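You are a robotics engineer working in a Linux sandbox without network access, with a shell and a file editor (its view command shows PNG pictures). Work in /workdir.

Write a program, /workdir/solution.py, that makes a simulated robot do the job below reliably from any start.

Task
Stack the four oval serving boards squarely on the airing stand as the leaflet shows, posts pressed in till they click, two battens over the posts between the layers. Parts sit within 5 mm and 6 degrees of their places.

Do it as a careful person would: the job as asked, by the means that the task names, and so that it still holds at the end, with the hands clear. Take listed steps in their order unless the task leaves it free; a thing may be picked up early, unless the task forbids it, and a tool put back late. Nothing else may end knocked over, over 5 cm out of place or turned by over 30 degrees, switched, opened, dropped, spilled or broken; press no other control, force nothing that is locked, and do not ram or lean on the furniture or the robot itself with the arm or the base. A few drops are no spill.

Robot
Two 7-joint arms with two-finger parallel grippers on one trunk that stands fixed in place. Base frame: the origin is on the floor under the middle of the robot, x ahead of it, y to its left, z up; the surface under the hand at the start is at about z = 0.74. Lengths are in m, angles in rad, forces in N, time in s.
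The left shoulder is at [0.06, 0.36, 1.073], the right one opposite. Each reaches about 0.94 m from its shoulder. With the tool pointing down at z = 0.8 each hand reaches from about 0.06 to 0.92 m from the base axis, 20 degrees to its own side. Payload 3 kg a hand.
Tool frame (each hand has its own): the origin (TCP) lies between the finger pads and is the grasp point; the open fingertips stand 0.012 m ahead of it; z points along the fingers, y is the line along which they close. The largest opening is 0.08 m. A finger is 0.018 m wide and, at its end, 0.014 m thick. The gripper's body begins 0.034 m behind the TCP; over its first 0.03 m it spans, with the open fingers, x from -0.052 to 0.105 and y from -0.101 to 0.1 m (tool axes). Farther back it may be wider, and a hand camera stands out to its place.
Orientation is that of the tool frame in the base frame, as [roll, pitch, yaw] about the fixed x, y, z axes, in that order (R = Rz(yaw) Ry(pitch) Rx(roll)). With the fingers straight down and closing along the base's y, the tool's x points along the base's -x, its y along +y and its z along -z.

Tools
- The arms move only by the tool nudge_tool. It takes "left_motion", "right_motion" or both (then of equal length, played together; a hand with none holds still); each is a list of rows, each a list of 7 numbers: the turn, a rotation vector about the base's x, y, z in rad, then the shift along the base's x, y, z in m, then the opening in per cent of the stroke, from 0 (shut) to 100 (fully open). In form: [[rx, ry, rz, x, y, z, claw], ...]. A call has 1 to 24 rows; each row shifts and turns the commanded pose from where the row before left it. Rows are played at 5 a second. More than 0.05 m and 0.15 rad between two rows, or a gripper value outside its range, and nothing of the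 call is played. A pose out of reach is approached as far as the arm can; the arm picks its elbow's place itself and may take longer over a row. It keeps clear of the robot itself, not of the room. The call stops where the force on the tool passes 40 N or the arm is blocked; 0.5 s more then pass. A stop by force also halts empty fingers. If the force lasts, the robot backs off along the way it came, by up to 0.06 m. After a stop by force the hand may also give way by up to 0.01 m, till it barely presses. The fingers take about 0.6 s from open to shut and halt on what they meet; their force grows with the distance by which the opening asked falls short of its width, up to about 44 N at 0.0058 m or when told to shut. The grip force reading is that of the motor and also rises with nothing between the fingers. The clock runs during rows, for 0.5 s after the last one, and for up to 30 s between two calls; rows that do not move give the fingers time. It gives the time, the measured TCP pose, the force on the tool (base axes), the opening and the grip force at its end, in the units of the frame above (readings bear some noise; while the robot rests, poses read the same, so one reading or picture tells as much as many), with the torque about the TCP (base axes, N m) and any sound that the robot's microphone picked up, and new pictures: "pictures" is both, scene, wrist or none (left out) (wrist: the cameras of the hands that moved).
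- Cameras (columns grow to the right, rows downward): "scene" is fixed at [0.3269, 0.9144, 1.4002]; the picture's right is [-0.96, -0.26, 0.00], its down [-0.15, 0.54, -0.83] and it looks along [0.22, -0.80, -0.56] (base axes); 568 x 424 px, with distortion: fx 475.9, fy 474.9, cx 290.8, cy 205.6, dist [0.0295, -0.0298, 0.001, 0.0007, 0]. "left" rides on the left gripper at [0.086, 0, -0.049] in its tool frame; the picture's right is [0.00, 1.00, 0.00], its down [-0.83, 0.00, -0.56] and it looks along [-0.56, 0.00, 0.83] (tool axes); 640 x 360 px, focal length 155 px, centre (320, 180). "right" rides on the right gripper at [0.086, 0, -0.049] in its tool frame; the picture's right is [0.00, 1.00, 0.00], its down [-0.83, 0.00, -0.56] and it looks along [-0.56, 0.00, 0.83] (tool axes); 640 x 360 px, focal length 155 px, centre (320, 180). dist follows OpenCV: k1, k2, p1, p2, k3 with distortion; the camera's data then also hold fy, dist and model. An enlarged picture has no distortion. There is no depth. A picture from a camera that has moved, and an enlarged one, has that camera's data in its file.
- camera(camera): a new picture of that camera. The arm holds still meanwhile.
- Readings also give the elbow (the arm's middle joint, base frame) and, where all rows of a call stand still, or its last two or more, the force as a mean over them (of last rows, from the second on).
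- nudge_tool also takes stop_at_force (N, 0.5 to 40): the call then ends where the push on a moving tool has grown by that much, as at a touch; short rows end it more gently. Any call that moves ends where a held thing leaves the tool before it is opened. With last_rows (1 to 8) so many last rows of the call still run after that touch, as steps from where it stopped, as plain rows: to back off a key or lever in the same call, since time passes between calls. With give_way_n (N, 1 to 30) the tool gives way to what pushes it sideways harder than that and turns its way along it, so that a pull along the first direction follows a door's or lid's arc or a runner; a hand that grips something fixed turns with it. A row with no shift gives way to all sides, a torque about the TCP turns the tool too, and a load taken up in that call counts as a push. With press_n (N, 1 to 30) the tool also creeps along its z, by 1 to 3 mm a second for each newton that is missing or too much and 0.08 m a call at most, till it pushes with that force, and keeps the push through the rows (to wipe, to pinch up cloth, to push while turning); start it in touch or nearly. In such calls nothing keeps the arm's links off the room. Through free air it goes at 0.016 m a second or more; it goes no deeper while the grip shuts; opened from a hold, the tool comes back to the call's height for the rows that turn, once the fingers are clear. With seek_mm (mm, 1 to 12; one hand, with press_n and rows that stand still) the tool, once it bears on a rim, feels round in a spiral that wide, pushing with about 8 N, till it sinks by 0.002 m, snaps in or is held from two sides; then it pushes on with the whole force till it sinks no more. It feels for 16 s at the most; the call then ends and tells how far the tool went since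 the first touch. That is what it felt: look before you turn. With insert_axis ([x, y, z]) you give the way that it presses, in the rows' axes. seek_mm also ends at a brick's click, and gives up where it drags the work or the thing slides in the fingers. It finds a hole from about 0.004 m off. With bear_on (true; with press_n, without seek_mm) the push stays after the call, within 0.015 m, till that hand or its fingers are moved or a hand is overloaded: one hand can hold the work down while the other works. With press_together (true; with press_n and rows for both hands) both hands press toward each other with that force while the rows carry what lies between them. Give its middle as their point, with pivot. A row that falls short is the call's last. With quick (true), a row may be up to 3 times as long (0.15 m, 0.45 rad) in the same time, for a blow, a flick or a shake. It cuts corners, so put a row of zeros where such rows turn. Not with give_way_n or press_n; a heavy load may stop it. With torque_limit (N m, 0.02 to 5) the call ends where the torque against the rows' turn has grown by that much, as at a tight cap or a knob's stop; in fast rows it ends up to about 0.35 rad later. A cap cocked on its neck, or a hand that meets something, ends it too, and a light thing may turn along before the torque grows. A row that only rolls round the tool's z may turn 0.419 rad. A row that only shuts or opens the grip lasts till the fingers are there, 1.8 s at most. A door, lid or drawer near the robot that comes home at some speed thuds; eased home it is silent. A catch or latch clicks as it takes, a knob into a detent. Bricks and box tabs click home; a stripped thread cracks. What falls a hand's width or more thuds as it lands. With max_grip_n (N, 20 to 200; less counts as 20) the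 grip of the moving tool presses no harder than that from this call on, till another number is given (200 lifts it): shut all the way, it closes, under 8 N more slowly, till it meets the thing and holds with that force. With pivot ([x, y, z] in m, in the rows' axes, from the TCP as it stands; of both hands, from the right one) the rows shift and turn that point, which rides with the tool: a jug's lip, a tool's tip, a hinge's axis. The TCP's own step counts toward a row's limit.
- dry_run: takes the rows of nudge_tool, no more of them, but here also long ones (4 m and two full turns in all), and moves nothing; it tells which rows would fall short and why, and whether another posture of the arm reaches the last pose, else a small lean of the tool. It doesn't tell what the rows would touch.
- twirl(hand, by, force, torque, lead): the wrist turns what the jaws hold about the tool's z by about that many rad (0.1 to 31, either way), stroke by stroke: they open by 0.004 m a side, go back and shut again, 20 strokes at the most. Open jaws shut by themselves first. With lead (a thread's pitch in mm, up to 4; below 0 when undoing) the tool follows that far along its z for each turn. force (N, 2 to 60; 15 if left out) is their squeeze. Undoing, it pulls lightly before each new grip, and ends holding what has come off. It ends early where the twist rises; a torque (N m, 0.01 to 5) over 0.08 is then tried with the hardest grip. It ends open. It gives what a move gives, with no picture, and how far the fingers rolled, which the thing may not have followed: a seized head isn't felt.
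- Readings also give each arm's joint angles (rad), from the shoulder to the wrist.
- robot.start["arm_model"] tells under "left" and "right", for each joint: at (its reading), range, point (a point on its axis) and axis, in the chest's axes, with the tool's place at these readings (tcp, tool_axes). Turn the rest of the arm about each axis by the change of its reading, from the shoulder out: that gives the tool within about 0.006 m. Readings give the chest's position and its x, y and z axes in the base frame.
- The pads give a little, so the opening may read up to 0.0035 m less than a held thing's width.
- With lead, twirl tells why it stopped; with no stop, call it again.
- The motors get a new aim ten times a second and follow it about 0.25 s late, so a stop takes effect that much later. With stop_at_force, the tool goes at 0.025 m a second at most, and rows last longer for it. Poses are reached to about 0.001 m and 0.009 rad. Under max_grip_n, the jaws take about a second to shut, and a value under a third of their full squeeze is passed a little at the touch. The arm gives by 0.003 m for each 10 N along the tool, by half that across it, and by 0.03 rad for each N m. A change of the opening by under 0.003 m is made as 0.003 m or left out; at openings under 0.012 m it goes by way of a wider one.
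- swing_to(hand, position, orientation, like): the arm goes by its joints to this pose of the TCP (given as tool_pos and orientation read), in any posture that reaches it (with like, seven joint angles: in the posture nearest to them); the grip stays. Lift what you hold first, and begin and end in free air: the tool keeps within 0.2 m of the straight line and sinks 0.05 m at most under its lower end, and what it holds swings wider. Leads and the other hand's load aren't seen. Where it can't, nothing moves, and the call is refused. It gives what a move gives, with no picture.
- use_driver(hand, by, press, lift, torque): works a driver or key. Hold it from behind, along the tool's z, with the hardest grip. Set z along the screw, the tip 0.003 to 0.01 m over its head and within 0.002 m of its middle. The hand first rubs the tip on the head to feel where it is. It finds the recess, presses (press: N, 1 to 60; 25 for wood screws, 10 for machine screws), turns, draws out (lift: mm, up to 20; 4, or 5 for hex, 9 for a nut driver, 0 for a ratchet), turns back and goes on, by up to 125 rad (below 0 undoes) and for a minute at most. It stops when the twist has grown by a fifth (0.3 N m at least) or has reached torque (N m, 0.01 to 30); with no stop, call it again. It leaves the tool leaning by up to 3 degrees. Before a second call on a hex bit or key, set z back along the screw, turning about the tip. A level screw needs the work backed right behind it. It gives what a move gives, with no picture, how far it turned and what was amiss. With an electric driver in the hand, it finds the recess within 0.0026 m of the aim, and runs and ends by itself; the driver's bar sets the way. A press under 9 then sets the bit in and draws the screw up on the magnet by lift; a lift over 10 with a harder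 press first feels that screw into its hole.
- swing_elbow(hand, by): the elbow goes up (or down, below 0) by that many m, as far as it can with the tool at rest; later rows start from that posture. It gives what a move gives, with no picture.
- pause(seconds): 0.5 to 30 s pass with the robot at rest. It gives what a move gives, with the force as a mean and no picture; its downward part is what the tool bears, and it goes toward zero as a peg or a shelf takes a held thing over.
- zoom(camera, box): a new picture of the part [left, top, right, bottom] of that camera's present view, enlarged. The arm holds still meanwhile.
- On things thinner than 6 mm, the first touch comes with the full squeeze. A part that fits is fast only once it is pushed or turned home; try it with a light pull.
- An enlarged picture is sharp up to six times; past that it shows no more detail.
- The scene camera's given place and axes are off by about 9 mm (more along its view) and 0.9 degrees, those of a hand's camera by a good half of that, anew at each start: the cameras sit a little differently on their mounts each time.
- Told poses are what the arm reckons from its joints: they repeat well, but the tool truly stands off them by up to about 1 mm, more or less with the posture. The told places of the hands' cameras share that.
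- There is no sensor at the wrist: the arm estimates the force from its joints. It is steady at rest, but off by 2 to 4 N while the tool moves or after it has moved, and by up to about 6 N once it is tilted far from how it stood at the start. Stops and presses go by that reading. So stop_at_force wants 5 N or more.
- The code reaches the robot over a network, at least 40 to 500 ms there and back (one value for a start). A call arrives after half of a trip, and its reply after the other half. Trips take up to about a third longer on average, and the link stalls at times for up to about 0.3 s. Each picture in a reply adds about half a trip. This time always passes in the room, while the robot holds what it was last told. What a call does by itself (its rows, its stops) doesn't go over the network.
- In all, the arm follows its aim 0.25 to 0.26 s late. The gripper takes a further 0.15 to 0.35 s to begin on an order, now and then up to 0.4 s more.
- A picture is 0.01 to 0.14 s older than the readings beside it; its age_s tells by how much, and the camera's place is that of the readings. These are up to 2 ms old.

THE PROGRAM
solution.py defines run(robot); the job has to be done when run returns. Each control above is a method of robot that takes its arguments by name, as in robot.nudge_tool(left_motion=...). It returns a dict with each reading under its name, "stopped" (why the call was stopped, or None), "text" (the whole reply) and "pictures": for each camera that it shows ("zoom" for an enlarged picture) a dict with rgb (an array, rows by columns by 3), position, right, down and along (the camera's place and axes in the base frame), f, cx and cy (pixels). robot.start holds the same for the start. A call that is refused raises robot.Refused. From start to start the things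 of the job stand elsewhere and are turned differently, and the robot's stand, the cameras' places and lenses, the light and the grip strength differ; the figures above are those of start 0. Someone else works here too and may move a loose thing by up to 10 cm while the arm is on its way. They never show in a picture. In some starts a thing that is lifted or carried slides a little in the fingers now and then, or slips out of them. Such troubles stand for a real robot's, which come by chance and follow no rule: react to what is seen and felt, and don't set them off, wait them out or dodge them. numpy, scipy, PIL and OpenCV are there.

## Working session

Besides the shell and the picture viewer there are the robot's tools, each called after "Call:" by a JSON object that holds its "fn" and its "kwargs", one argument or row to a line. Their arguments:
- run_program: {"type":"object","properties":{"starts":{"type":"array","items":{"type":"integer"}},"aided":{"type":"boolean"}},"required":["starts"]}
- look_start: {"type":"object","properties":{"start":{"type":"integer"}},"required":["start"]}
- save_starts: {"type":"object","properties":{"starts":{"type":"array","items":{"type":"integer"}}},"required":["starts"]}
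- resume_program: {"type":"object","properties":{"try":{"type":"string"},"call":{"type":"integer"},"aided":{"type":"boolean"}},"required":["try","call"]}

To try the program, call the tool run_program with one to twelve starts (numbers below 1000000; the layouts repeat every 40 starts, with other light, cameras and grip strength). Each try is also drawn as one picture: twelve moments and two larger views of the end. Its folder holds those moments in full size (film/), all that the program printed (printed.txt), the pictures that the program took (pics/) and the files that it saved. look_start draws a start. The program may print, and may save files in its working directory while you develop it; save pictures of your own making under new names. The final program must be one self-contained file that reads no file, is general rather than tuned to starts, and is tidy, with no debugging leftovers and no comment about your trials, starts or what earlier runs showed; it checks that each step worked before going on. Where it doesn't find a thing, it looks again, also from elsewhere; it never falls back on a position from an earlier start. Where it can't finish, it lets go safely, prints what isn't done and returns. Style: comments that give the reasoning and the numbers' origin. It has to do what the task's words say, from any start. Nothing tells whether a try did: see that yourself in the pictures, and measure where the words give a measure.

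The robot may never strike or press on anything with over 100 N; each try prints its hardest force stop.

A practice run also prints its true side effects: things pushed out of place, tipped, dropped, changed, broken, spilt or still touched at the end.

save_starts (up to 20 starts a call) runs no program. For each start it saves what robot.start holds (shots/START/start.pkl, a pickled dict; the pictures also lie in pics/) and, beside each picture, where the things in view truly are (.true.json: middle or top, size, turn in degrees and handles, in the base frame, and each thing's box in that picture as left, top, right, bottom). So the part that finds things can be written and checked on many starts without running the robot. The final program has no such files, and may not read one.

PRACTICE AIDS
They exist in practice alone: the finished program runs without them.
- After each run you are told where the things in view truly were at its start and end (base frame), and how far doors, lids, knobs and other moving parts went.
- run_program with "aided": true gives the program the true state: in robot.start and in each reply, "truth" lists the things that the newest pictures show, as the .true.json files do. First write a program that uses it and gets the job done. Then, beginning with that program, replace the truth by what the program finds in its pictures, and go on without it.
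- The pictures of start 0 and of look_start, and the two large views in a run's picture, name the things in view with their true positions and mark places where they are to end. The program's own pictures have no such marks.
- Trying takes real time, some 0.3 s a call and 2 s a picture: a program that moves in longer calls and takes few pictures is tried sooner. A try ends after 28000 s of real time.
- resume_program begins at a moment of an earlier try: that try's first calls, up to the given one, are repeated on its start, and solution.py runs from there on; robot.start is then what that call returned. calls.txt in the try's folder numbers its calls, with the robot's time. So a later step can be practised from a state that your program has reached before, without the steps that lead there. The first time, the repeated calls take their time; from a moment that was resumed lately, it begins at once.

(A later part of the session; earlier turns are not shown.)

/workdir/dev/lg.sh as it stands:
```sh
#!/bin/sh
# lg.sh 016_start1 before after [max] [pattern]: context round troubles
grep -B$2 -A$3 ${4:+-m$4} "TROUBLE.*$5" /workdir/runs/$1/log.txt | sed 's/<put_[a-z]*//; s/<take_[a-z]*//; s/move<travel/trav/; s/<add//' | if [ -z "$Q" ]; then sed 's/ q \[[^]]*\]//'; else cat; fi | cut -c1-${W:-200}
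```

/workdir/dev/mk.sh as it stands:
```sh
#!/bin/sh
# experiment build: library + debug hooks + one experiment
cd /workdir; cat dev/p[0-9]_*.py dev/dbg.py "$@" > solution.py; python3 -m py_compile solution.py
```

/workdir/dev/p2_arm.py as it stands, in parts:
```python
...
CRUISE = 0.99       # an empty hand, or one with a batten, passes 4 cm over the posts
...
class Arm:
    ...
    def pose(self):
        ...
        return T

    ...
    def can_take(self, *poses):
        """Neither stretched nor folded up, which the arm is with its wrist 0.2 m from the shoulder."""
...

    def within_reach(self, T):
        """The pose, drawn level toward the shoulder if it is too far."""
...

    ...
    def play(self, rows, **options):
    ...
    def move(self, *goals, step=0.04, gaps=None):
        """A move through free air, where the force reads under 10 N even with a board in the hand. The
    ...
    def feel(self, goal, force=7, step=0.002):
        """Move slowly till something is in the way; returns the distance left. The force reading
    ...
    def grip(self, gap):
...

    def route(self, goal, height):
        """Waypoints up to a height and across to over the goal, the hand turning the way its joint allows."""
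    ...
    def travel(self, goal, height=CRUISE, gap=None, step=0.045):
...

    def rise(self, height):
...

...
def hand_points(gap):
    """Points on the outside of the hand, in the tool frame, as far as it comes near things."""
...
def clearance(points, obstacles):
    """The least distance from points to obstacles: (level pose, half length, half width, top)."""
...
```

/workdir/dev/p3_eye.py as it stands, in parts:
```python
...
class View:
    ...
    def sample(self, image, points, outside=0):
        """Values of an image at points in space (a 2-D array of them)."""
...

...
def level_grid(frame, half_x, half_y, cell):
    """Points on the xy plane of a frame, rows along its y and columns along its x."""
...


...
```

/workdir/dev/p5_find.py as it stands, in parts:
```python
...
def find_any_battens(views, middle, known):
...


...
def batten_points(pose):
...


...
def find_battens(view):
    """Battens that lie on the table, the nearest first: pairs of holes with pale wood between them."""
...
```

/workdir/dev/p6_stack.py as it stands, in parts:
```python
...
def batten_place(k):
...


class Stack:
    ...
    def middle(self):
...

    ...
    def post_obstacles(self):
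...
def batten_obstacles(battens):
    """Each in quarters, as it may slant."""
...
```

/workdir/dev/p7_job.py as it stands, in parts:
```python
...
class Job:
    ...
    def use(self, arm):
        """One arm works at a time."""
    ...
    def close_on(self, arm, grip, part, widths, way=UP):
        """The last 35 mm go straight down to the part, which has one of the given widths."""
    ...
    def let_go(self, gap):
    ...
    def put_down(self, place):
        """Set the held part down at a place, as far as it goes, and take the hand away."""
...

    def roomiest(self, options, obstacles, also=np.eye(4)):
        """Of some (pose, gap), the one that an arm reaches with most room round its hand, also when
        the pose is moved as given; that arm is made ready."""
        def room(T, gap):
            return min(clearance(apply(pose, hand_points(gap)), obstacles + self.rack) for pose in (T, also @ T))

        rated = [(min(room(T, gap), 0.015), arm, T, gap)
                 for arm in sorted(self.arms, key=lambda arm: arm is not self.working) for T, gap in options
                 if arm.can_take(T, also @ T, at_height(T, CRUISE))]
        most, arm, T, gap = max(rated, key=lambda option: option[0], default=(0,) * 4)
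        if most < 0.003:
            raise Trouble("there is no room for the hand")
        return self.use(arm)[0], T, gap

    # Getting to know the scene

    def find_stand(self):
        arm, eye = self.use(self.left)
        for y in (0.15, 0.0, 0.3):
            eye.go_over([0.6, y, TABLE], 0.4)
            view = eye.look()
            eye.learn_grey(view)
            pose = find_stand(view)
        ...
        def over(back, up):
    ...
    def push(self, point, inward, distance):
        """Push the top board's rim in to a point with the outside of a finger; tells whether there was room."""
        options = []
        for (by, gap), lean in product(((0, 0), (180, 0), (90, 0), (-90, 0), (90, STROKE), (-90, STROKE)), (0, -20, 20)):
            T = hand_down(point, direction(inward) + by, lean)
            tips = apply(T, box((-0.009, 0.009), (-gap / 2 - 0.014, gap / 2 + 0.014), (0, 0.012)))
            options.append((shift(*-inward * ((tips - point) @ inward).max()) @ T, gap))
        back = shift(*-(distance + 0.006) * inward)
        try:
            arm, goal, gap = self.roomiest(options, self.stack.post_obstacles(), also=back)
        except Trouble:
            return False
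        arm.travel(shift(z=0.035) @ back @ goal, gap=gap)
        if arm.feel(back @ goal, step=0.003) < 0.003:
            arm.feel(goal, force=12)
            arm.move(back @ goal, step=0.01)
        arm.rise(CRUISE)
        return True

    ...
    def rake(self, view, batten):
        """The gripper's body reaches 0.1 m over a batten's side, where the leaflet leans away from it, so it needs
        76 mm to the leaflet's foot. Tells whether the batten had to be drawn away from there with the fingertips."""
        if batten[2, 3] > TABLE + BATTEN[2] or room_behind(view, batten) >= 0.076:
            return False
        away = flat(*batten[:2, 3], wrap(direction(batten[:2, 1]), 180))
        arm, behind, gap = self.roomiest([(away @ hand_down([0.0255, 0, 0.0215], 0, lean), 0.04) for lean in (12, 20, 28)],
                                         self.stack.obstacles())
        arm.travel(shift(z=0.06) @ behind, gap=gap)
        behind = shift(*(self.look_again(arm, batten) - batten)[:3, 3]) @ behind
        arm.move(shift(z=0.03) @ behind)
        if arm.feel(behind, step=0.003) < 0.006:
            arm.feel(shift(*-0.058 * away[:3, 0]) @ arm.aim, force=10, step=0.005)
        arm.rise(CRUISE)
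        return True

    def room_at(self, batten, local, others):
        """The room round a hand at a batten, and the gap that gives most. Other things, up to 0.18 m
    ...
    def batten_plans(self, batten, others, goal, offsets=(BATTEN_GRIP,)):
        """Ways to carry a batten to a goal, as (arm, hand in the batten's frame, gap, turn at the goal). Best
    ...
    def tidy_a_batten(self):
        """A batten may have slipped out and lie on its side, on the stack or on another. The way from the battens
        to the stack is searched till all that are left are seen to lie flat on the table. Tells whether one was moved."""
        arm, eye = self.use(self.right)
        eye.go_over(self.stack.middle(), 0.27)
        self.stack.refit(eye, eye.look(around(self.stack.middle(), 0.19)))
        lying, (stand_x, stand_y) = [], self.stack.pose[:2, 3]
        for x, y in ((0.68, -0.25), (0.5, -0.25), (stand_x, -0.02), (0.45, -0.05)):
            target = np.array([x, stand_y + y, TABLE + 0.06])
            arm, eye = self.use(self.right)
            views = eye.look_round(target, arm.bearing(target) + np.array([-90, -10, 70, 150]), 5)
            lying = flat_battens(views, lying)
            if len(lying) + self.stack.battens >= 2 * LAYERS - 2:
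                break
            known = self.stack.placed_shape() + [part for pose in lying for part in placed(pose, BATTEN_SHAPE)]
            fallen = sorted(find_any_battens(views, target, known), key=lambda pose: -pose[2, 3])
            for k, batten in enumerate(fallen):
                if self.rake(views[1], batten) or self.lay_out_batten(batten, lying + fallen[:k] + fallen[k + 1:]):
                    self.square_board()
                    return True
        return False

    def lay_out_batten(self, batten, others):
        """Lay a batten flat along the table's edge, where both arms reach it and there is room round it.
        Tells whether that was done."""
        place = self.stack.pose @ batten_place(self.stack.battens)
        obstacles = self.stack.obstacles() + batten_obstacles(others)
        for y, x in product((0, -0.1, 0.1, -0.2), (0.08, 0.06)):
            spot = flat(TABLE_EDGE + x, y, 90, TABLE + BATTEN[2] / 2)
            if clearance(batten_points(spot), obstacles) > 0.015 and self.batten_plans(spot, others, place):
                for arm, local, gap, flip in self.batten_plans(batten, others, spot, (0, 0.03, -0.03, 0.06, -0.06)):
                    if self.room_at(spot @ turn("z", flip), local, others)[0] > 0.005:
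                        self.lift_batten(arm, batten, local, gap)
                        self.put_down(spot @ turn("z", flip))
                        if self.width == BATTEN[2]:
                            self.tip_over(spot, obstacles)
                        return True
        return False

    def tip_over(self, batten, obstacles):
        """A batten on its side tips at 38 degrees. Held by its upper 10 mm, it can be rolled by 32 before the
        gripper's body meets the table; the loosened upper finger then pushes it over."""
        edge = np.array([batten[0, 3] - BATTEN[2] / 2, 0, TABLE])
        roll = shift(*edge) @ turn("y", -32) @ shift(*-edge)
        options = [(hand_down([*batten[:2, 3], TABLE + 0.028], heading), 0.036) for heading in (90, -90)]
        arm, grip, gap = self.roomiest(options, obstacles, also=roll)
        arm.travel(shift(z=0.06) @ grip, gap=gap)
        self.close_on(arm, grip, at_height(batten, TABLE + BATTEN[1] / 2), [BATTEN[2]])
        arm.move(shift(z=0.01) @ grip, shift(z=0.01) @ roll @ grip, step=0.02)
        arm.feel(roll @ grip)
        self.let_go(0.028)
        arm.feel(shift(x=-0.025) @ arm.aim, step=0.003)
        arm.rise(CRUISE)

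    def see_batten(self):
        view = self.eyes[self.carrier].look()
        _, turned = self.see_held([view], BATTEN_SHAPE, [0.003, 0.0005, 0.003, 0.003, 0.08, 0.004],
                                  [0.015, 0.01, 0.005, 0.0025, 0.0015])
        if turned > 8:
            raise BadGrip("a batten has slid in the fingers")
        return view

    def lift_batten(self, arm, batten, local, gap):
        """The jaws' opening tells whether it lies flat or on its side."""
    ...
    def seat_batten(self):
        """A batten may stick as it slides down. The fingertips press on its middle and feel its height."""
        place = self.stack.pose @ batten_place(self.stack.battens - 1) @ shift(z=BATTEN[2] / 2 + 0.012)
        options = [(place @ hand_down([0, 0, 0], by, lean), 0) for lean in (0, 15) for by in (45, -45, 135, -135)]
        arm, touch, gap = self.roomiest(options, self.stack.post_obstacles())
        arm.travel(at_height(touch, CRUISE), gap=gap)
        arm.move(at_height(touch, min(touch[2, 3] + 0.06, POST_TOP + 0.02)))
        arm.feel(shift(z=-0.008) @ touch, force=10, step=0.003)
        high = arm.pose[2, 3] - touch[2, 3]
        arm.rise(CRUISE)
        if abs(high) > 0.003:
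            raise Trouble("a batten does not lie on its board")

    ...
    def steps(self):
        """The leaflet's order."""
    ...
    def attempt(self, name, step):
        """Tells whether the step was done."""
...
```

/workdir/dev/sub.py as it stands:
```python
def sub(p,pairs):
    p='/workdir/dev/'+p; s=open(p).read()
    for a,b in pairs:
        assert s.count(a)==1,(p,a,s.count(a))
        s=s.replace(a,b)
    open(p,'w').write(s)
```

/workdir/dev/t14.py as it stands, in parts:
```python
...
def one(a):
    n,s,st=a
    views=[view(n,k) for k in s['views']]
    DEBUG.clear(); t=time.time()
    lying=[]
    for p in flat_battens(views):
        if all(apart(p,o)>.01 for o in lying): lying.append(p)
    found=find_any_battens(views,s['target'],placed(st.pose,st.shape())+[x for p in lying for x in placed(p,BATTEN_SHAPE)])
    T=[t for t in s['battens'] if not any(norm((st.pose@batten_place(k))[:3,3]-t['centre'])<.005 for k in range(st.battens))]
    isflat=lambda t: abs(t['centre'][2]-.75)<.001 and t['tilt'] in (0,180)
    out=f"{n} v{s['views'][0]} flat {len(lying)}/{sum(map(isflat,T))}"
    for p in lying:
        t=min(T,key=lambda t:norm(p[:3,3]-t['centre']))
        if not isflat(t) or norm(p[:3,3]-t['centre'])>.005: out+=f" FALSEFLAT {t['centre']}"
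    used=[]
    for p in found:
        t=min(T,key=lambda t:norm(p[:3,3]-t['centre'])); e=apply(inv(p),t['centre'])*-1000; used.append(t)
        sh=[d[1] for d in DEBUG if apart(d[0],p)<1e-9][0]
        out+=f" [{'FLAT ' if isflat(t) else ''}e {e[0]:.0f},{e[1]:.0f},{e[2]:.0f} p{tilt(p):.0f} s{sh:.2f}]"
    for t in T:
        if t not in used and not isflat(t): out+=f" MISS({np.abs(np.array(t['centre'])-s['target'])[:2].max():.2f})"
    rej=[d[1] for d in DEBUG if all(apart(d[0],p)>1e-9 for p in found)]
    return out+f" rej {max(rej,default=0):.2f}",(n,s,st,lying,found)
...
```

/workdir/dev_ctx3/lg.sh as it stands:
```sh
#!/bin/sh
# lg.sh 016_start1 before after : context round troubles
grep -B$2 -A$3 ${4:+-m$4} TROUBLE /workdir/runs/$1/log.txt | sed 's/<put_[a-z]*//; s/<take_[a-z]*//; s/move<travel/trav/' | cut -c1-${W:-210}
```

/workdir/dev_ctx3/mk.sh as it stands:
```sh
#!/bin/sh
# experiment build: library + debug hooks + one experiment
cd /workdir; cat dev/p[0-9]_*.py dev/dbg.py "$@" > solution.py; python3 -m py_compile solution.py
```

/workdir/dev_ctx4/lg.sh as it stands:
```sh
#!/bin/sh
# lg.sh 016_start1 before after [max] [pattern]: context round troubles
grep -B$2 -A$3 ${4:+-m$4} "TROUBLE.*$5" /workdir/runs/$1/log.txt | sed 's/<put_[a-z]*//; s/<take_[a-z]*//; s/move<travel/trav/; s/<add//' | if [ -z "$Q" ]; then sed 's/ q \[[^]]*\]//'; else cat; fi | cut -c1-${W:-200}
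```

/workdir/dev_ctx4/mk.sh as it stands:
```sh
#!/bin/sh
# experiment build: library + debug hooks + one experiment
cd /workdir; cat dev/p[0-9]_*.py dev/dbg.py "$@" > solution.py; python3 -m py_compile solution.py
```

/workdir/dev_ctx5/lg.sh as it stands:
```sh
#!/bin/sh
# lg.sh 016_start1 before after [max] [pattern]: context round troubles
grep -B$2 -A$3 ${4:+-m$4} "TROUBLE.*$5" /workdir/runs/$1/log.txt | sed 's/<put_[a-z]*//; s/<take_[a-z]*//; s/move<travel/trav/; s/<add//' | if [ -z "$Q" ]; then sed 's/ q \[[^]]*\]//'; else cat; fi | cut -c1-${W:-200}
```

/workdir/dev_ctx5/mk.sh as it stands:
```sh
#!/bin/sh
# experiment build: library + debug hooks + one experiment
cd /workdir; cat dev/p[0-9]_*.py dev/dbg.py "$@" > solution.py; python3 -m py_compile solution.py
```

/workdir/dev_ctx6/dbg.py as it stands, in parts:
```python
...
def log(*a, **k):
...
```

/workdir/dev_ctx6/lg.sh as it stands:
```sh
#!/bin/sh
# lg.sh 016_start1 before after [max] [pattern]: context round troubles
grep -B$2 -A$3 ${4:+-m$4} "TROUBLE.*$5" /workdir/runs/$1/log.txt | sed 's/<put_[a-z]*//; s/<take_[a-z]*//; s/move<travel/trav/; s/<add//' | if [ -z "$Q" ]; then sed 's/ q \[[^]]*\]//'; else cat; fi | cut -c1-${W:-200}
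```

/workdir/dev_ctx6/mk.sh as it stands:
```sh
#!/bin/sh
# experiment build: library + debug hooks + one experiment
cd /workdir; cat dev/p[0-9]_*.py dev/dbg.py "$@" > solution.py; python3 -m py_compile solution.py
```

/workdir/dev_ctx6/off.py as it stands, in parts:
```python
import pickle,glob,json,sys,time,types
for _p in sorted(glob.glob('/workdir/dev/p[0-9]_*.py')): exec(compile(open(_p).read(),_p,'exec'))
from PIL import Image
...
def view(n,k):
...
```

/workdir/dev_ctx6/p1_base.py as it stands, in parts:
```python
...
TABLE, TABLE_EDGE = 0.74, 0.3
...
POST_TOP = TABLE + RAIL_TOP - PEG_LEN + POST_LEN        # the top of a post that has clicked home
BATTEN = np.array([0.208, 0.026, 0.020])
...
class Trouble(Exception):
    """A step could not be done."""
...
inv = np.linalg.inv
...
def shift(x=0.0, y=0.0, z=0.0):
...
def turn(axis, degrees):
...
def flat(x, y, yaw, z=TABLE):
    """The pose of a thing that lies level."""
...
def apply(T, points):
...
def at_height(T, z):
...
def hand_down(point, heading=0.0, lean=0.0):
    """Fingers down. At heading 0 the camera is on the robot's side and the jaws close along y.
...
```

```bash
cd /workdir && python3 - <<'E'
exec(open('/workdir/dev/sub.py').read())
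s=open('/workdir/dev/p7_job.py').read()
a=s.index('    def roomiest('); b=s.index('    # Getting to know')
s=s[:a]+'''    def roomy(self, options, obstacles, also=np.eye(4)):
        """Of some (pose, gap), those that an arm reaches with room round its hand, also when the
        pose is moved as given; as (arm, pose, gap), the roomiest first."""
        def room(T, gap):
            return min(clearance(apply(pose, hand_points(gap)), obstacles + self.rack) for pose in (T, also @ T))

        rated = [(min(room(T, gap), 0.015), (arm, T, gap))
                 for arm in sorted(self.arms, key=lambda arm: arm is not self.working) for T, gap in options
                 if arm.can_take(T, also @ T, at_height(T, CRUISE))]
        return [choice for room, choice in sorted(rated, key=lambda option: -option[0]) if room >= 0.003]

    def ready(self, choices):
        """The first of the roomy choices, with its arm made ready."""
        if not choices:
            raise Trouble("there is no room for the hand")
        self.use(choices[0][0])
        return choices[0]

'''+s[b:]
a=s.index('    def lay_out_batten('); b=s.index('    def see_batten(')
s=s[:a]+'''    def lay_out_batten(self, batten, others):
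        """Lay a batten flat along the table's edge, where both arms reach it and there is room round it.
        Tells whether that was done."""
        place = self.stack.pose @ batten_place(self.stack.battens)
        obstacles = self.stack.obstacles() + batten_obstacles(others)
        for y, x in product((0, -0.1, 0.1, -0.2, 0.2), (0.08, 0.06)):
            spot = flat(TABLE_EDGE + x, y, 90, TABLE + BATTEN[2] / 2)
            # A batten on its side tips at 38 degrees. Held by its upper 10 mm, it can be rolled
            # by 32 about its near edge before the gripper's body meets the table.
            edge = apply(spot, [0, BATTEN[2] / 2, -BATTEN[2] / 2])
            roll = shift(*edge) @ turn("y", -32) @ shift(*-edge)
            tipping = self.roomy([(spot @ hand_down([0, 0, 0.018], by), 0.036) for by in (0, 180)], obstacles, roll)
            if tipping and clearance(batten_points(spot), obstacles) > 0.015 and self.batten_plans(spot, others, place):
                for arm, local, gap, flip in self.batten_plans(batten, others, spot, (0, 0.03, -0.03, 0.06, -0.06)):
                    if self.room_at(spot @ turn("z", flip), local, others)[0] > 0.005:
                        self.lift_batten(arm, batten, local, gap)
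                        self.put_down(spot @ turn("z", flip))
                        if self.width == BATTEN[2]:
                            self.tip_over(spot, roll, *self.ready(tipping))
                        return True
        return False

    def tip_over(self, batten, roll, arm, grip, gap):
        """Roll a batten that lies on its side, loosen the jaws and let the upper finger push it over."""
        arm.travel(shift(z=0.06) @ grip, gap=gap)
        self.close_on(arm, grip, batten, [BATTEN[2]])
        arm.move(shift(z=0.01) @ grip, shift(z=0.01) @ roll @ grip, step=0.02)
        arm.feel(roll @ grip)
        self.let_go(0.028)
        arm.feel(shift(x=-0.025) @ arm.aim, step=0.003)
        arm.rise(CRUISE)

'''+s[b:]
open('/workdir/dev/p7_job.py','w').write(s)
sub('p7_job.py',[('''        try:
            arm, goal, gap = self.roomiest(options, self.stack.post_obstacles(), also=back)
        except Trouble:
            return False
''','''        choices = self.roomy(options, self.stack.post_obstacles(), also=back)
        if not choices:
            return False
        arm, goal, gap = self.ready(choices)
'''),
('''        arm, behind, gap = self.roomiest([(away @ hand_down([0.0255, 0, 0.0215], 0, lean), 0.04) for lean in (12, 20, 28)],
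                                         self.stack.obstacles())
''','''        options = [(away @ hand_down([0.0255, 0, 0.0215], 0, lean), 0.04) for lean in (12, 20, 28)]
        arm, behind, gap = self.ready(self.roomy(options, self.stack.obstacles()))
'''),
('self.roomiest(options, self.stack.post_obstacles())','self.ready(self.roomy(options, self.stack.post_obstacles()))'),
('''            fallen = sorted(find_any_battens(views, target, known), key=lambda pose: -pose[2, 3])
''','''            # Pale wood further right than the battens ever lie belongs to other things.
            fallen = [pose for pose in find_any_battens(views, target, known) if pose[1, 3] > stand_y - 0.4]
            fallen.sort(key=lambda pose: -pose[2, 3])
''')])
E
python3 dev/t15.py fallen | grep -v '\[0.38, 0.0\]'; python3 dev/t15.py all | grep -E 'N|False'; cat dev/t13.py | head -40
```

```text
27.3 52 [ 0.58 -0.17  0.75]  -85  0 l[0.38, 0.1]
27.9 55 [ 0.69 -0.02  0.74]  -99 17 False
27.9 69 [ 0.48 -0.11  0.76]   56  0 False
# rerun find_posts on all posts_near view sets of a run
exec(open('/workdir/dev/off.py').read())
import re
run=sys.argv[1]; only=sys.argv[2:]
for d in sorted(glob.glob(f'runs/{run}_*')):
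    st=d[14:]; cur=[]; placed_n=0; stand=None; last=None
    for l in open(d+'/log.txt'):
        m=re.match(r'STEP post (\d)',l)
        if m: placed_n=int(m.group(1))-1
        if 'FIT' in l and ('find_stand' in l or 'refit' in l) and float(re.search(r'share (\S+)',l).group(1))>.6:
            m=re.search(r'at \[([^]]*)\] (\S+)',l); stand=flat(*map(float,m.group(1).split()[:2]),float(m.group(2))); stand=stand @ turn("z", 180 * (abs(wrap(direction(stand[:, 1]) - 40)) > 90))
        m=re.match(r' +LOOK (\d+) left posts_near',l)
        if m: cur.append(int(m.group(1)))
        if len(cur)==4:
            if not only or f'{st}.{cur[0]}' in only:
                V=[view(f'{int(run)}.{st}',n) for n in cur]
                ray=lambda v: (lambda w: v.pose[:3,3]+w*(.81-v.pose[2,3])/w[2])(v.pose[:3,:3]@np.r_[(np.array([320,180])-v.centre)/v.f,1])
                P=find_posts(V,np.mean([ray(v) for v in V],0),[stand@post_place(j) for j in range(placed_n)])
                o=' '.join('(%.3f %.3f %.3f %.0f %.0f)'%(*apply(p,[0,0,POST_LEN/2]),tilt(p),direction(p[:,2])) if tilt(p)>3 else 'U' for p in P)
                if o!=last: print(st,cur[0],placed_n,o)
                last=o
                if only: show([draw(v,sum([placed(p,POST_SHAPE) for p in P],[])) for v in V],2)
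            cur=[]
```

```bash
cd /workdir && cat dev/t12.py; sed -i 's/flat_battens(views):/flat_battens(views,[]):/' dev/t14.py
```

```text
exec(open('/workdir/dev/off.py').read())
run=sys.argv[1]; only=sys.argv[2:]
for d in sorted(glob.glob(f'runs/{run}_*')):
    st=d[14:]
    for k,s in enumerate(pickle.load(open(d+'/scenes.pkl','rb'))):
        if only and f'{st}.{k}' not in only: continue
        V=[view(f'{int(run)}.{st}',n) for n in s['views']]
        t0=time.time(); P=find_posts(V,s.get('target',s['stand'][:3,3]+[.17,0,0]),[s['stand']@post_place(j) for j in range(s['placed'])]); t0=time.time()-t0
        C=np.array([t['centre'] for t in s['posts']]); out=[]; hit=set()
        for p in P:
            c=apply(p,[0,0,POST_LEN/2]); j=norm(C-c,axis=1).argmin(); e=norm(C[j]-c)*1000
            if e<12: hit.add(j)
            out.append('%s%.1f/%.0f(%d)'%('' if e<12 else 'GHOST',e,tilt(p),s['posts'][j]['tilt']))
        miss=[list(C[j]) for j in range(len(C)) if min([norm(C[j]-C[i]) for i in hit]+[1])>.005 and abs(C[j][2]-.847)>.002]
        print(st,k,'%.1fs'%t0,*out,*(['MISS',np.array(miss).tolist()] if miss else []))
        if only: show([draw(v,sum([placed(p,POST_SHAPE) for p in P],[])) for v in V],2)
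```

```bash
cd /workdir && sed 's#/workdir/dev/p\[0-9\]#/workdir/dev_ctx6/p[0-9]#' dev/off.py > /tmp/off6.py && sed 's#/workdir/dev/off.py#/tmp/off6.py#' dev/t12.py > /tmp/t12old.py && sed -i "s#\[s\['stand'\]@post_place(j) for j in range(s\['placed'\])\]#known(s)#; s#^run=sys#def known(s):\n    k=Stack(s['stand']); k.posts=s['placed']; return k.placed_shape()\nrun=sys#" dev/t12.py && (OMP_NUM_THREADS=1 python3 /tmp/t12old.py 023 > /tmp/old.txt & OMP_NUM_THREADS=1 python3 dev/t12.py 023 > /tmp/new.txt; wait); for f in old new; do echo $f $(wc -l < /tmp/$f.txt) miss $(grep -c MISS /tmp/$f.txt) ghost $(grep -c GHOST /tmp/$f.txt); done; paste -d'\n' /tmp/old.txt /tmp/new.txt | awk 'NR%2{o=$0;n=NF;next} NF!=n||/GHOST/{print "O",o; print "N",$0}' | cut -c1-170
```

```text
old 34 miss 8 ghost 0
new 34 miss 8 ghost 0
```

```bash
cd /workdir && cat > dev/e25.py <<'E'
# drops battens on purpose, then lets the real steps recover
def run(robot):
    job=Job(robot)
    rng=np.random.default_rng(int(abs(job.left.readings['right_tool_pos'][0])*1e4)+SEED)
    todo=set(rng.choice(6,3,replace=False).tolist())
    put=job.put_batten
    def put_batten():
        if job.stack.battens in todo:
            todo.remove(job.stack.battens)
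            arm=job.carrier; mode=rng.random(); held=arm.aim@job.held
            if mode<.35:
                arm.run([arm.within_reach(shift(z=.03)@held@turn('x',rng.uniform(35,50)*rng.choice([-1,1]))@inv(job.held))],.04)
            elif mode<.5:
                arm.rise(CRUISE)
                arm.run([(arm.aim@job.held)@turn('x',rng.uniform(-30,30))@turn('y',rng.uniform(-15,15))@inv(job.held)],.04)
            else:
                place=job.stack.pose@batten_place(job.stack.battens)@turn('z',job.flip)
                goal=at_height(place,POST_TOP+.07)@inv(job.held)
                goal=arm.within_reach(shift(*.5*(job.stack.middle()-goal[:3,3])[:2])@goal)
                way=arm.route(goal,CRUISE)+[goal]
                rows=arm.rows(way,.045); n=len(arm.rows(way[:1],.045))
                cut=rng.integers(n+1,len(rows)+1)
                for i in range(0,cut,24): arm.play(rows[i:min(cut,i+24)])
                arm.aim=arm.pose
            log('DROP',mode); arm.grip(.05); arm.grip(.05)
            log('TRUTH',[(t['centre'],t['yaw'],t['tilt']) for t in robot.camera(camera='scene')['truth'] if 'batten' in t['name']])
            raise Trouble('dropped on purpose')
        put()
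    job.put_batten=put_batten
    for name,step in job.steps():
        if not job.attempt(name,step): print('FAILED',name); break
    job.held_well=False
    job.attempt("clearing the hands", job.recover)
    _pk.dump(_fits, open('fits.pkl', 'wb'))
SEED=0
E
sh dev/mk.sh dev/e25.py
```

```text
(no output)
```

Call:
{"fn": "run_program", "kwargs": {
  "starts": [2,10,21,33],
  "aided": true
}}

```text
start 2: the program ran to its end; ended at 726 s after 375 calls; force stops 0; side effects: none; picture: runs/028_start2/film.png
truly, at the start (base frame, m): airing stand middle [0.589, 0.163, 0.761], turned -106.0 degrees; oval serving board middle [0.661, 0.466, 0.832], turned -70.0 degrees; spacer batten middle [0.453, -0.148, 0.75], turned 154.0 degrees; spacer batten middle [0.564, -0.126, 0.75], turned -177.0 degrees; oval serving board middle [0.716, 0.487, 0.832], turned -70.0 degrees; spacer batten middle [0.624, -0.11, 0.75], turned -178.0 degrees; spacer batten middle [0.68, -0.136, 0.75], turned -177.0 degrees; oval serving board middle [0.77, 0.507, 0.832], turned -70.0 degrees; spacer batten middle [0.731, -0.154, 0.75], turned 180.0 degrees; spacer batten middle [0.782, -0.163, 0.75], turned 179.0 degrees; oval serving board middle [0.825, 0.527, 0.832], turned -70.0 degrees; corner post middle [0.779, 0.229, 0.826], turned 91.0 degrees; corner post middle [0.78, 0.179, 0.826], turned 91.0 degrees; corner post middle [0.781, 0.129, 0.826], turned 91.0 degrees; corner post middle [0.781, 0.079, 0.826], turned 91.0 degrees; glass tube middle [0.595, -0.355, 0.818], turned 90.0 degrees
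truly, at the end (base frame, m): airing stand middle [0.587, 0.164, 0.761], turned -106.0 degrees; oval serving board middle [0.588, 0.164, 0.791], turned 73.0 degrees; spacer batten middle [0.611, 0.246, 0.81], turned 74.0 degrees; spacer batten middle [0.699, 0.002, 0.753], turned 95.0 degrees; oval serving board middle [0.716, 0.487, 0.832], turned -70.0 degrees; spacer batten middle [0.626, -0.113, 0.75], turned -179.0 degrees; spacer batten middle [0.68, -0.136, 0.75], turned -177.0 degrees; oval serving board middle [0.771, 0.507, 0.832], turned -70.0 degrees; spacer batten middle [0.731, -0.154, 0.75], turned 180.0 degrees; spacer batten middle [0.782, -0.163, 0.75], turned 179.0 degrees; oval serving board middle [0.825, 0.527, 0.832], turned -70.0 degrees; corner post middle [0.527, 0.27, 0.847], turned 94.0 degrees; corner post middle [0.481, 0.106, 0.847], turned 74.0 degrees; corner post middle [0.694, 0.222, 0.847], turned 92.0 degrees; corner post middle [0.647, 0.059, 0.847], turned 78.0 degrees; glass tube middle [0.595, -0.355, 0.818], turned 90.0 degrees
post 2: the left arm was stopped on its way
batten 1: dropped on purpose
batten 2: dropped on purpose
batten 2: there is no room for the hand
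batten 2: there is no room for the hand
batten 2: there is no room for the hand
batten 2: there is no room for the hand
batten 2: there is no room for the hand
batten 2: there is no room for the hand
batten 2: there is no room for the hand
FAILED batten 2

start 10: the program ran to its end; ended at 373 s after 214 calls; force stops 0; side effects: none; picture: runs/028_start10/film.png
truly, at the start (base frame, m): airing stand middle [0.58, 0.065, 0.761], turned -115.0 degrees; oval serving board middle [0.689, 0.431, 0.832], turned -110.0 degrees; spacer batten middle [0.436, -0.222, 0.75], turned -154.0 degrees; spacer batten middle [0.57, -0.213, 0.75], turned 177.0 degrees; oval serving board middle [0.743, 0.411, 0.832], turned -110.0 degrees; spacer batten middle [0.63, -0.206, 0.75], turned -175.0 degrees; spacer batten middle [0.695, -0.259, 0.75], turned -179.0 degrees; oval serving board middle [0.798, 0.39, 0.832], turned -110.0 degrees; spacer batten middle [0.748, -0.253, 0.75], turned -179.0 degrees; spacer batten middle [0.796, -0.22, 0.75], turned -180.0 degrees; oval serving board middle [0.852, 0.37, 0.832], turned -110.0 degrees; corner post middle [0.781, 0.161, 0.826], turned 87.0 degrees; corner post middle [0.779, 0.111, 0.826], turned 87.0 degrees; corner post middle [0.777, 0.061, 0.826], turned 87.0 degrees; corner post middle [0.775, 0.011, 0.826], turned 87.0 degrees; tea leaf basket middle [0.439, 0.755, 0.781], turned 90.0 degrees
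truly, at the end (base frame, m): airing stand middle [0.58, 0.065, 0.761], turned -115.0 degrees; oval serving board middle [0.579, 0.064, 0.791], turned 65.0 degrees; spacer batten middle [0.415, -0.22, 0.75], turned -140.0 degrees; spacer batten middle [0.57, -0.213, 0.75], turned 177.0 degrees; oval serving board middle [0.744, 0.411, 0.832], turned -110.0 degrees; spacer batten middle [0.63, -0.206, 0.75], turned -175.0 degrees; spacer batten middle [0.695, -0.259, 0.75], turned -179.0 degrees; oval serving board middle [0.798, 0.39, 0.832], turned -110.0 degrees; spacer batten middle [0.748, -0.253, 0.75], turned -179.0 degrees; spacer batten middle [0.796, -0.22, 0.75], turned -180.0 degrees; oval serving board middle [0.852, 0.37, 0.832], turned -110.0 degrees; corner post middle [0.537, 0.178, 0.847], turned 84.0 degrees; corner post middle [0.466, 0.024, 0.847], turned 66.0 degrees; corner post middle [0.694, 0.106, 0.847], turned 95.0 degrees; corner post middle [0.623, -0.049, 0.847], turned 80.0 degrees; glass tube middle [0.595, -0.455, 0.818], turned 90.0 degrees
batten 1: dropped on purpose
batten 1: the left arm was stopped on its way
batten 1: the left arm was stopped on its way
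batten 1: the left arm was stopped on its way
batten 1: the left arm was stopped on its way
batten 1: the left arm was stopped on its way
batten 1: the left arm was stopped on its way
batten 1: the left arm was stopped on its way
FAILED batten 1
clearing the hands: the left arm was stopped on its way
clearing the hands: the left arm was stopped on its way
clearing the hands: the left arm was stopped on its way
clearing the hands: the left arm was stopped on its way
clearing the hands: the left arm was stopped on its way
clearing the hands: the left arm was stopped on its way
clearing the hands: the left arm was stopped on its way
clearing the hands: the left arm was stopped on its way

start 21: the program ran to its end; ended at 1369 s after 619 calls; force stops 0; side effects: none; picture: runs/028_start21/film.png
truly, at the start (base frame, m): airing stand middle [0.567, 0.11, 0.761], turned -87.0 degrees; oval serving board middle [0.49, 0.53, 0.832], turned -109.0 degrees; spacer batten middle [0.496, -0.184, 0.75], turned -179.0 degrees; spacer batten middle [0.565, -0.204, 0.75], turned -179.0 degrees; oval serving board middle [0.545, 0.512, 0.832], turned -109.0 degrees; spacer batten middle [0.609, -0.174, 0.75], turned 180.0 degrees; spacer batten middle [0.68, -0.214, 0.75], turned -175.0 degrees; oval serving board middle [0.6, 0.493, 0.832], turned -109.0 degrees; spacer batten middle [0.751, -0.144, 0.75], turned -178.0 degrees; spacer batten middle [0.796, -0.17, 0.75], turned -180.0 degrees; oval serving board middle [0.655, 0.475, 0.832], turned -109.0 degrees; corner post middle [0.773, 0.27, 0.826], turned 77.0 degrees; corner post middle [0.762, 0.221, 0.826], turned 77.0 degrees; corner post middle [0.751, 0.172, 0.826], turned 77.0 degrees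; corner post middle [0.74, 0.123, 0.826], turned 77.0 degrees; glass tube middle [0.595, -0.405, 0.818], turned 90.0 degrees
truly, at the end (base frame, m): airing stand middle [0.566, 0.11, 0.761], turned -87.0 degrees; oval serving board middle [0.566, 0.11, 0.791], turned 91.0 degrees; spacer batten middle [0.563, 0.194, 0.81], turned -87.0 degrees; spacer batten middle [0.572, 0.024, 0.81], turned 93.0 degrees; oval serving board middle [0.568, 0.111, 0.829], turned 93.0 degrees; spacer batten middle [0.563, 0.194, 0.848], turned 93.0 degrees; spacer batten middle [0.571, 0.024, 0.886], turned 93.0 degrees; oval serving board middle [0.565, 0.109, 0.867], turned 91.0 degrees; spacer batten middle [0.571, 0.025, 0.848], turned 93.0 degrees; spacer batten middle [0.561, 0.194, 0.886], turned 93.0 degrees; oval serving board middle [0.567, 0.108, 0.905], turned 92.0 degrees; corner post middle [0.475, 0.19, 0.847], turned 71.0 degrees; corner post middle [0.485, 0.02, 0.847], turned 54.0 degrees; corner post middle [0.648, 0.199, 0.847], turned 78.0 degrees; corner post middle [0.657, 0.029, 0.847], turned 64.0 degrees; glass tube middle [0.595, -0.405, 0.818], turned 90.0 degrees
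batten 3: dropped on purpose
batten 4: dropped on purpose
batten 5: dropped on purpose

start 33: the program ran to its end; ended at 1999 s after 914 calls; force stops 0; side effects: none; picture: runs/028_start33/film.png
truly, at the start (base frame, m): airing stand middle [0.659, 0.2, 0.761], turned -100.0 degrees; oval serving board middle [0.592, 0.552, 0.832], turned -79.0 degrees; spacer batten middle [0.52, -0.097, 0.75], turned -178.0 degrees; spacer batten middle [0.577, -0.068, 0.75], turned 179.0 degrees; oval serving board middle [0.649, 0.563, 0.832], turned -79.0 degrees; spacer batten middle [0.639, -0.071, 0.75], turned 174.0 degrees; spacer batten middle [0.726, -0.058, 0.75], turned 172.0 degrees; oval serving board middle [0.705, 0.575, 0.832], turned -79.0 degrees; spacer batten middle [0.791, -0.065, 0.75], turned 179.0 degrees; spacer batten middle [0.846, -0.07, 0.75], turned -180.0 degrees; oval serving board middle [0.762, 0.586, 0.832], turned -79.0 degrees; corner post middle [0.831, 0.254, 0.826], turned 90.0 degrees; corner post middle [0.832, 0.204, 0.826], turned 90.0 degrees; corner post middle [0.832, 0.154, 0.826], turned 90.0 degrees; corner post middle [0.832, 0.104, 0.826], turned 90.0 degrees; glass tube middle [0.645, -0.305, 0.818], turned 90.0 degrees
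truly, at the end (base frame, m): airing stand middle [0.658, 0.201, 0.761], turned -100.0 degrees; oval serving board middle [0.659, 0.201, 0.791], turned 79.0 degrees; spacer batten middle [0.671, 0.285, 0.81], turned 81.0 degrees; spacer batten middle [0.645, 0.117, 0.81], turned 81.0 degrees; oval serving board middle [0.657, 0.2, 0.829], turned 79.0 degrees; spacer batten middle [0.385, 0.0, 0.75], turned 177.0 degrees; spacer batten middle [0.33, -0.004, 0.753], turned -4.0 degrees; oval serving board middle [0.706, 0.575, 0.832], turned -79.0 degrees; spacer batten middle [0.35, -0.197, 0.756], turned -178.0 degrees; spacer batten middle [0.382, 0.001, 0.77], turned -180.0 degrees; oval serving board middle [0.762, 0.586, 0.832], turned -79.0 degrees; corner post middle [0.586, 0.299, 0.847], turned 99.0 degrees; corner post middle [0.558, 0.131, 0.847], turned 80.0 degrees; corner post middle [0.757, 0.27, 0.847], turned 98.0 degrees; corner post middle [0.729, 0.103, 0.847], turned 84.0 degrees; tube rail middle [0.579, -0.57, 0.747], turned -89.0 degrees
batten 2: dropped on purpose
batten 3: a batten cannot be taken
batten 3: a batten cannot be taken
batten 3: a batten cannot be taken
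batten 3: no batten was found
batten 3: the hand met something on the way down
batten 3: the hand met something on the way down
batten 3: a batten is no longer where it was
batten 3: the hand met something on the way down
FAILED batten 3
```

```bash
cd /workdir && grep -E "TRUTH|DROP" runs/028_start{2,10,21}/log.txt | cut -c1-330; Q=1 W=250 sh dev/lg.sh 028_start10 9 4 2 stopped | tail -22; echo; W=170 sh dev/lg.sh 028_start2 3 0 1 "no room"
```

```text
runs/028_start2/log.txt:DROP 0.6686258811037172
runs/028_start2/log.txt:TRUTH [([0.463, -0.085, 0.75], 142.0, 0), ([0.564, -0.126, 0.75], -177.0, 0), ([0.624, -0.11, 0.75], -178.0, 0), ([0.68, -0.136, 0.75], -177.0, 0), ([0.731, -0.154, 0.75], 180.0, 0), ([0.782, -0.163, 0.75], 179.0, 0)]
runs/028_start2/log.txt:DROP 0.5191872238103697
runs/028_start2/log.txt:TRUTH [([0.611, 0.246, 0.81], 74.0, 0), ([0.699, 0.002, 0.753], 95.0, 90), ([0.626, -0.113, 0.75], -179.0, 0), ([0.68, -0.136, 0.75], -177.0, 0), ([0.731, -0.154, 0.75], 180.0, 0), ([0.782, -0.163, 0.75], 179.0, 0)]
runs/028_start10/log.txt:DROP 0.4279474084166438
runs/028_start10/log.txt:TRUTH [([0.415, -0.22, 0.75], -140.0, 0), ([0.57, -0.213, 0.75], 177.0, 0), ([0.63, -0.206, 0.75], -175.0, 0), ([0.695, -0.259, 0.75], -179.0, 0), ([0.748, -0.253, 0.75], -179.0, 0), ([0.796, -0.22, 0.75], -180.0, 0)]
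runs/028_start21/log.txt:DROP 0.2857795037666506
runs/028_start21/log.txt:TRUTH [([0.563, 0.194, 0.81], -87.0, 0), ([0.571, 0.024, 0.81], 93.0, 0), ([0.603, -0.181, 0.75], 165.0, 0), ([0.68, -0.214, 0.75], -175.0, 0), ([0.751, -0.144, 0.75], -178.0, 0), ([0.796, -0.17, 0.75], -180.0, 0)]
runs/028_start21/log.txt:DROP 0.9154635794793003
runs/028_start21/log.txt:TRUTH [([0.563, 0.194, 0.81], -87.0, 0), ([0.571, 0.024, 0.81], 93.0, 0), ([0.562, 0.194, 0.848], 93.0, 0), ([0.652, -0.156, 0.753], 166.0, 90), ([0.751, -0.144, 0.75], -178.0, 0), ([0.796, -0.17, 0.75], -180.0, 0)]
runs/028_start21/log.txt:DROP 0.4909055035900657
runs/028_start21/log.txt:TRUTH []
351.8 l 5 move<rise p [0.4168, -0.182, 0.991] F [1.8, 2.1, -0.6] op 0.0255 q [0.6, 0.7, 0.6, 1.3, -0.4, 1.6, 0.1] 
353.6 l 5 put_batten p [0.413, -0.1848, 0.9915] F [0.3, 0.8, 0.5] op 0.0255 q [0.8, 0.7, 0.5, 1.3, -0.7, 1.7, 0.3] 
DROP 0.4279474084166438
355.3 l 2 grip p [0.4126, -0.1852, 0.9908] F [-0.2, 0.1, 2.9] op 0.0505 q [0.8, 0.7, 0.5, 1.3, -0.7, 1.7, 0.3] ['heard: thud']
356.4 l 2 grip p [0.4126, -0.1852, 0.9907] F [-0.3, 0.1, 2.9] op 0.0505 q [0.8, 0.7, 0.5, 1.3, -0.7, 1.7, 0.3] 
TRUTH [([0.415, -0.22, 0.75], -140.0, 0), ([0.57, -0.213, 0.75], 177.0, 0), ([0.63, -0.206, 0.75], -175.0, 0), ([0.695, -0.259, 0.75], -179.0, 0), ([0.748, -0.253, 0.75], -179.0, 0), ([0.796, -0.22, 0.75], -180.0, 0)]
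TROUBLE dropped on purpose put_batten
359.1 l 2 grip<recover p [0.4126, -0.1852, 0.9908] F [-0.2, 0.2, 2.8] op 0.0 q [0.8, 0.7, 0.5, 1.3, -0.7, 1.7, 0.3] 
360.4 l 3 move<rise<park p [0.4124, -0.1847, 1.0606] F [0.1, -1.5, 1.1] op 0.0 q [0.8, 0.7, 0.5, 1.2, -0.7, 1.8, 0.3] ['left hand out of reach, approached as far as the arm can: row 3 (row 3: the arm would meet the other arm; short by 0.031 m and 0.0
TROUBLE the left arm was stopped on its way move<rise<park
361.3 l 1 move<rise<park p [0.4124, -0.1847, 1.0602] F [0.1, -1.4, 1.1] op 0.0 q [0.8, 0.7, 0.5, 1.2, -0.7, 1.8, 0.3] ['left hand out of reach, approached as far as the arm can: row 1 (row 1: the arm would meet the other arm; short by 0.029 m and 0.0
TROUBLE the left arm was stopped on its way move<rise<park
362.2 l 1 move<rise<park p [0.4125, -0.1847, 1.0603] F [0.2, -1.3, 1.0] op 0.0 q [0.8, 0.7, 0.5, 1.2, -0.7, 1.8, 0.3] ['left hand out of reach, approached as far as the arm can: row 1 (row 1: the arm would meet the other arm; short by 0.03 m and 0.0 
TROUBLE the left arm was stopped on its way move<rise<park
363.2 l 1 move<rise<park p [0.4124, -0.1847, 1.0603] F [0.1, -1.4, 1.0] op 0.0 q [0.8, 0.7, 0.5, 1.2, -0.7, 1.8, 0.3] ['left hand out of reach, approached as far as the arm can: row 1 (row 1: the arm would meet the other arm; short by 0.03 m and 0.0 
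TROUBLE the left arm was stopped on its way move<rise<park

   FIT 231 [64, 65, 66, 67] <genexpr><best_fit<batten_through share 0.11 d [-3.3  0.4  0.5] [-3.2  1.8  0.5] at [0.8104 0.0655 0.7201] -177.9
   FIT 232 [64, 65, 66, 67] <genexpr><best_fit<batten_through share 0.23 d [ 8.6 -0.2  3.5] [-1.4  1.1  0.2] at [0.7505 0.0673 0.8443] -177.6
   FIT 233 [64, 65, 66, 67] <genexpr><best_fit<batten_through share 0.21 d [10.   3.9 -2.3] [-1.6  0.5  0.5] at [0.7502 0.0648 0.8457] -176.9
TROUBLE there is no room for the hand ready<rake<tidy_a_batten
```

```bash
cd /workdir && grep -n -E "STEP|TROUBLE|tip_over|put_down" runs/028_start21/log.txt | sed 's/ q \[[^]]*\]//' | sed -n '/batten 3/,$p' | cut -c1-170 | head -50
```

```text
384:STEP batten 3
409:TROUBLE dropped on purpose put_batten<add
473:STEP seating batten 3
479:STEP batten 4
501:TROUBLE dropped on purpose put_batten<add
629:783.9 r 24 move<travel<put_down p [0.361, 0.0023, 1.0043] F [0.6, -1.6, 1.6] op 0.02 
630:785.9 r 6 move<travel<put_down p [0.3611, 0.0027, 0.8341] F [-0.9, -0.9, 1.3] op 0.02 
631:791.5 r 24 feel<put_down<lay_out_batten 7 p [0.3607, 0.002, 0.7853] F [-0.2, -1.6, 1.4] op 0.02 
632:795.3 r 15 feel<put_down<lay_out_batten 7 p [0.3612, 0.0018, 0.7615] F [-0.1, 0.7, 2.3] op 0.02 ['stopped in row 15 (right hand): touch']
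633:796.7 r 3 feel<put_down<lay_out_batten 7 p [0.3612, 0.0018, 0.7615] F [-0.7, -0.2, 2.9] op 0.02 ['stopped in row 3 (right hand): touch']
634:798.1 r 2 grip<let_go<put_down p [0.3612, 0.0018, 0.7614] F [-0.7, 0.5, 2.0] op 0.032 
635:800.1 r 6 move<rise<put_down p [0.3613, 0.0018, 0.99] F [-0.3, 1.2, -0.4] op 0.032 
638:808.3 l 17 move<travel<tip_over p [0.3599, -0.0007, 0.8283] F [1.1, 0.4, 0.1] op 0.036 
641:815.8 l 2 grip<close_on<tip_over p [0.36, -0.0001, 0.7681] F [-0.4, -1.3, 2.4] op 0.0193 
642:818.8 l 11 move<tip_over<lay_out_batten p [0.3441, -0.0003, 0.7787] F [0.5, 1.0, -3.9] op 0.0193 
643:820.9 l 6 feel<tip_over<lay_out_batten 7 p [0.3444, 0.0004, 0.7689] F [0.2, 0.9, -3.1] op 0.0193 
644:822.6 l 2 grip<let_go<tip_over p [0.3444, 0.0004, 0.7694] F [0.0, 1.4, -0.3] op 0.0286 
645:825.2 l 9 feel<tip_over<lay_out_batten 7 p [0.3189, -0.0006, 0.7689] F [0.1, 0.2, -0.3] op 0.0283 
646:827.2 l 6 move<rise<tip_over p [0.3188, 0.001, 0.9894] F [0.6, 0.7, -1.7] op 0.0283 
812:STEP seating batten 4
818:STEP board 3
852:STEP squaring board 3
868:STEP batten 5
902:TROUBLE dropped on purpose put_batten<add
1052:STEP seating batten 5
1058:STEP batten 6
1092:STEP seating batten 6
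1098:STEP board 4
1129:STEP squaring board 4
1145:STEP clearing the hands
```

```bash
cd /workdir && cat > /tmp/t3.py <<'E'
exec(open('/workdir/dev/off.py').read())
import re
def foot(view, batten):
    grid=level_grid(flat(*batten[:2, 3], 0), 0.12, 0.06, 0.002)
    colours = view.sample(view.balanced, grid)
    neutral = (colours[..., 0] < 1.2 * colours[..., 2]) & (colours[..., 2] > 0.3)
    if not neutral[:, :60].any(): return None
    white = neutral & (colours[..., 2] > 1.35 * np.median(colours[:, :60, 2][neutral[:, :60]]))
    beyond = np.nonzero(white[:, 68:].mean(0) > 0.25)[0]
    return grid[0,68+beyond[0],0] if len(beyond) > 2 else None
for d in sorted(glob.glob('runs/02[26]_*')):
    n=f"{int(d[5:8])}.{d[14:]}"; out=[]
    for l in open(d+'/log.txt'):
        m=re.match(r' +LOOK (\d+) right look_for_battens',l)
        if m and len(out)<9:
            v=view(n,int(m.group(1))); B=find_battens(v)
            if B:
                f=foot(v,B[-1]); out.append('%d:%s'%(len(B),'-' if f is None else '%.0f'%(f*1000)))
                if len(out)==1: first=B[-1][0,3]
    if out: print(n,'%.0f'%(first*1000),*out)
E
python3 /tmp/t3.py
```

```text
22.14 798 4:834 5:833 4:832 3:832 2:840 1:844 1:849 1:-
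22.16 800 6:840 5:835 4:835 3:835 2:837 1:837 1:836 1:-
22.18 850 6:892 6:894 5:894 4:894 3:894 2:894 1:896 1:894
22.19 794 6:836 6:836 5:836 4:836 3:836 2:841 1:842 1:851
22.20 782 6:828 6:830 5:830 4:830 3:830 3:870 2:872 1:845 1:-
22.21 799 6:839 6:837 5:837 4:837 3:837 2:845 2:837 1:847 1:-
22.22 796 5:834 6:837 5:838 4:838 3:838 2:837 1:839 1:839
22.23 790 6:828
22.24 798 6:840 6:838 5:838 4:839 3:839 2:849 2:848 1:849 1:-
22.25 806 6:842 6:844 6:844 5:844
22.5 790 6:836 6:840 5:840 4:840 3:841 1:- 2:843 1:842 1:-
26.26 788 6:840 6:830 5:830 4:830 4:830 3:831 2:834 1:834 1:-
26.27 840 6:894 6:880 5:892 4:892 3:892 2:895 1:896 1:894
26.29 795 6:833 6:835 5:835 4:835 3:835 3:837 3:837 2:839 1:847
26.30 797 6:829 6:830 5:829 4:829 3:829 2:833 1:839 1:835
26.31 801 6:847 6:843 5:843 4:843 4:844 3:843 2:843 1:854 1:844
26.32 841 6:889 6:888 5:888 4:888 3:888 1:893 2:891 1:893 1:890
26.34 790 6:830 6:831 5:832 4:831 3:831 2:841 1:842 1:-
26.36 786 6:832 6:833 5:835 4:833 3:834 2:837 2:836 1:837 1:847
26.37 801 6:849 6:847 5:846 3:836 2:- 1:- 1:845 1:-
26.38 799 6:839 6:836 5:836 4:836 3:836 2:846 1:847 1:848
26.39 787 6:- 6:842 5:842 4:845 3:853 3:842 2:888 1:861 1:-
26.4 793 6:833 6:834 5:836 4:836 3:836 2:846 1:846 1:- 1:-
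```

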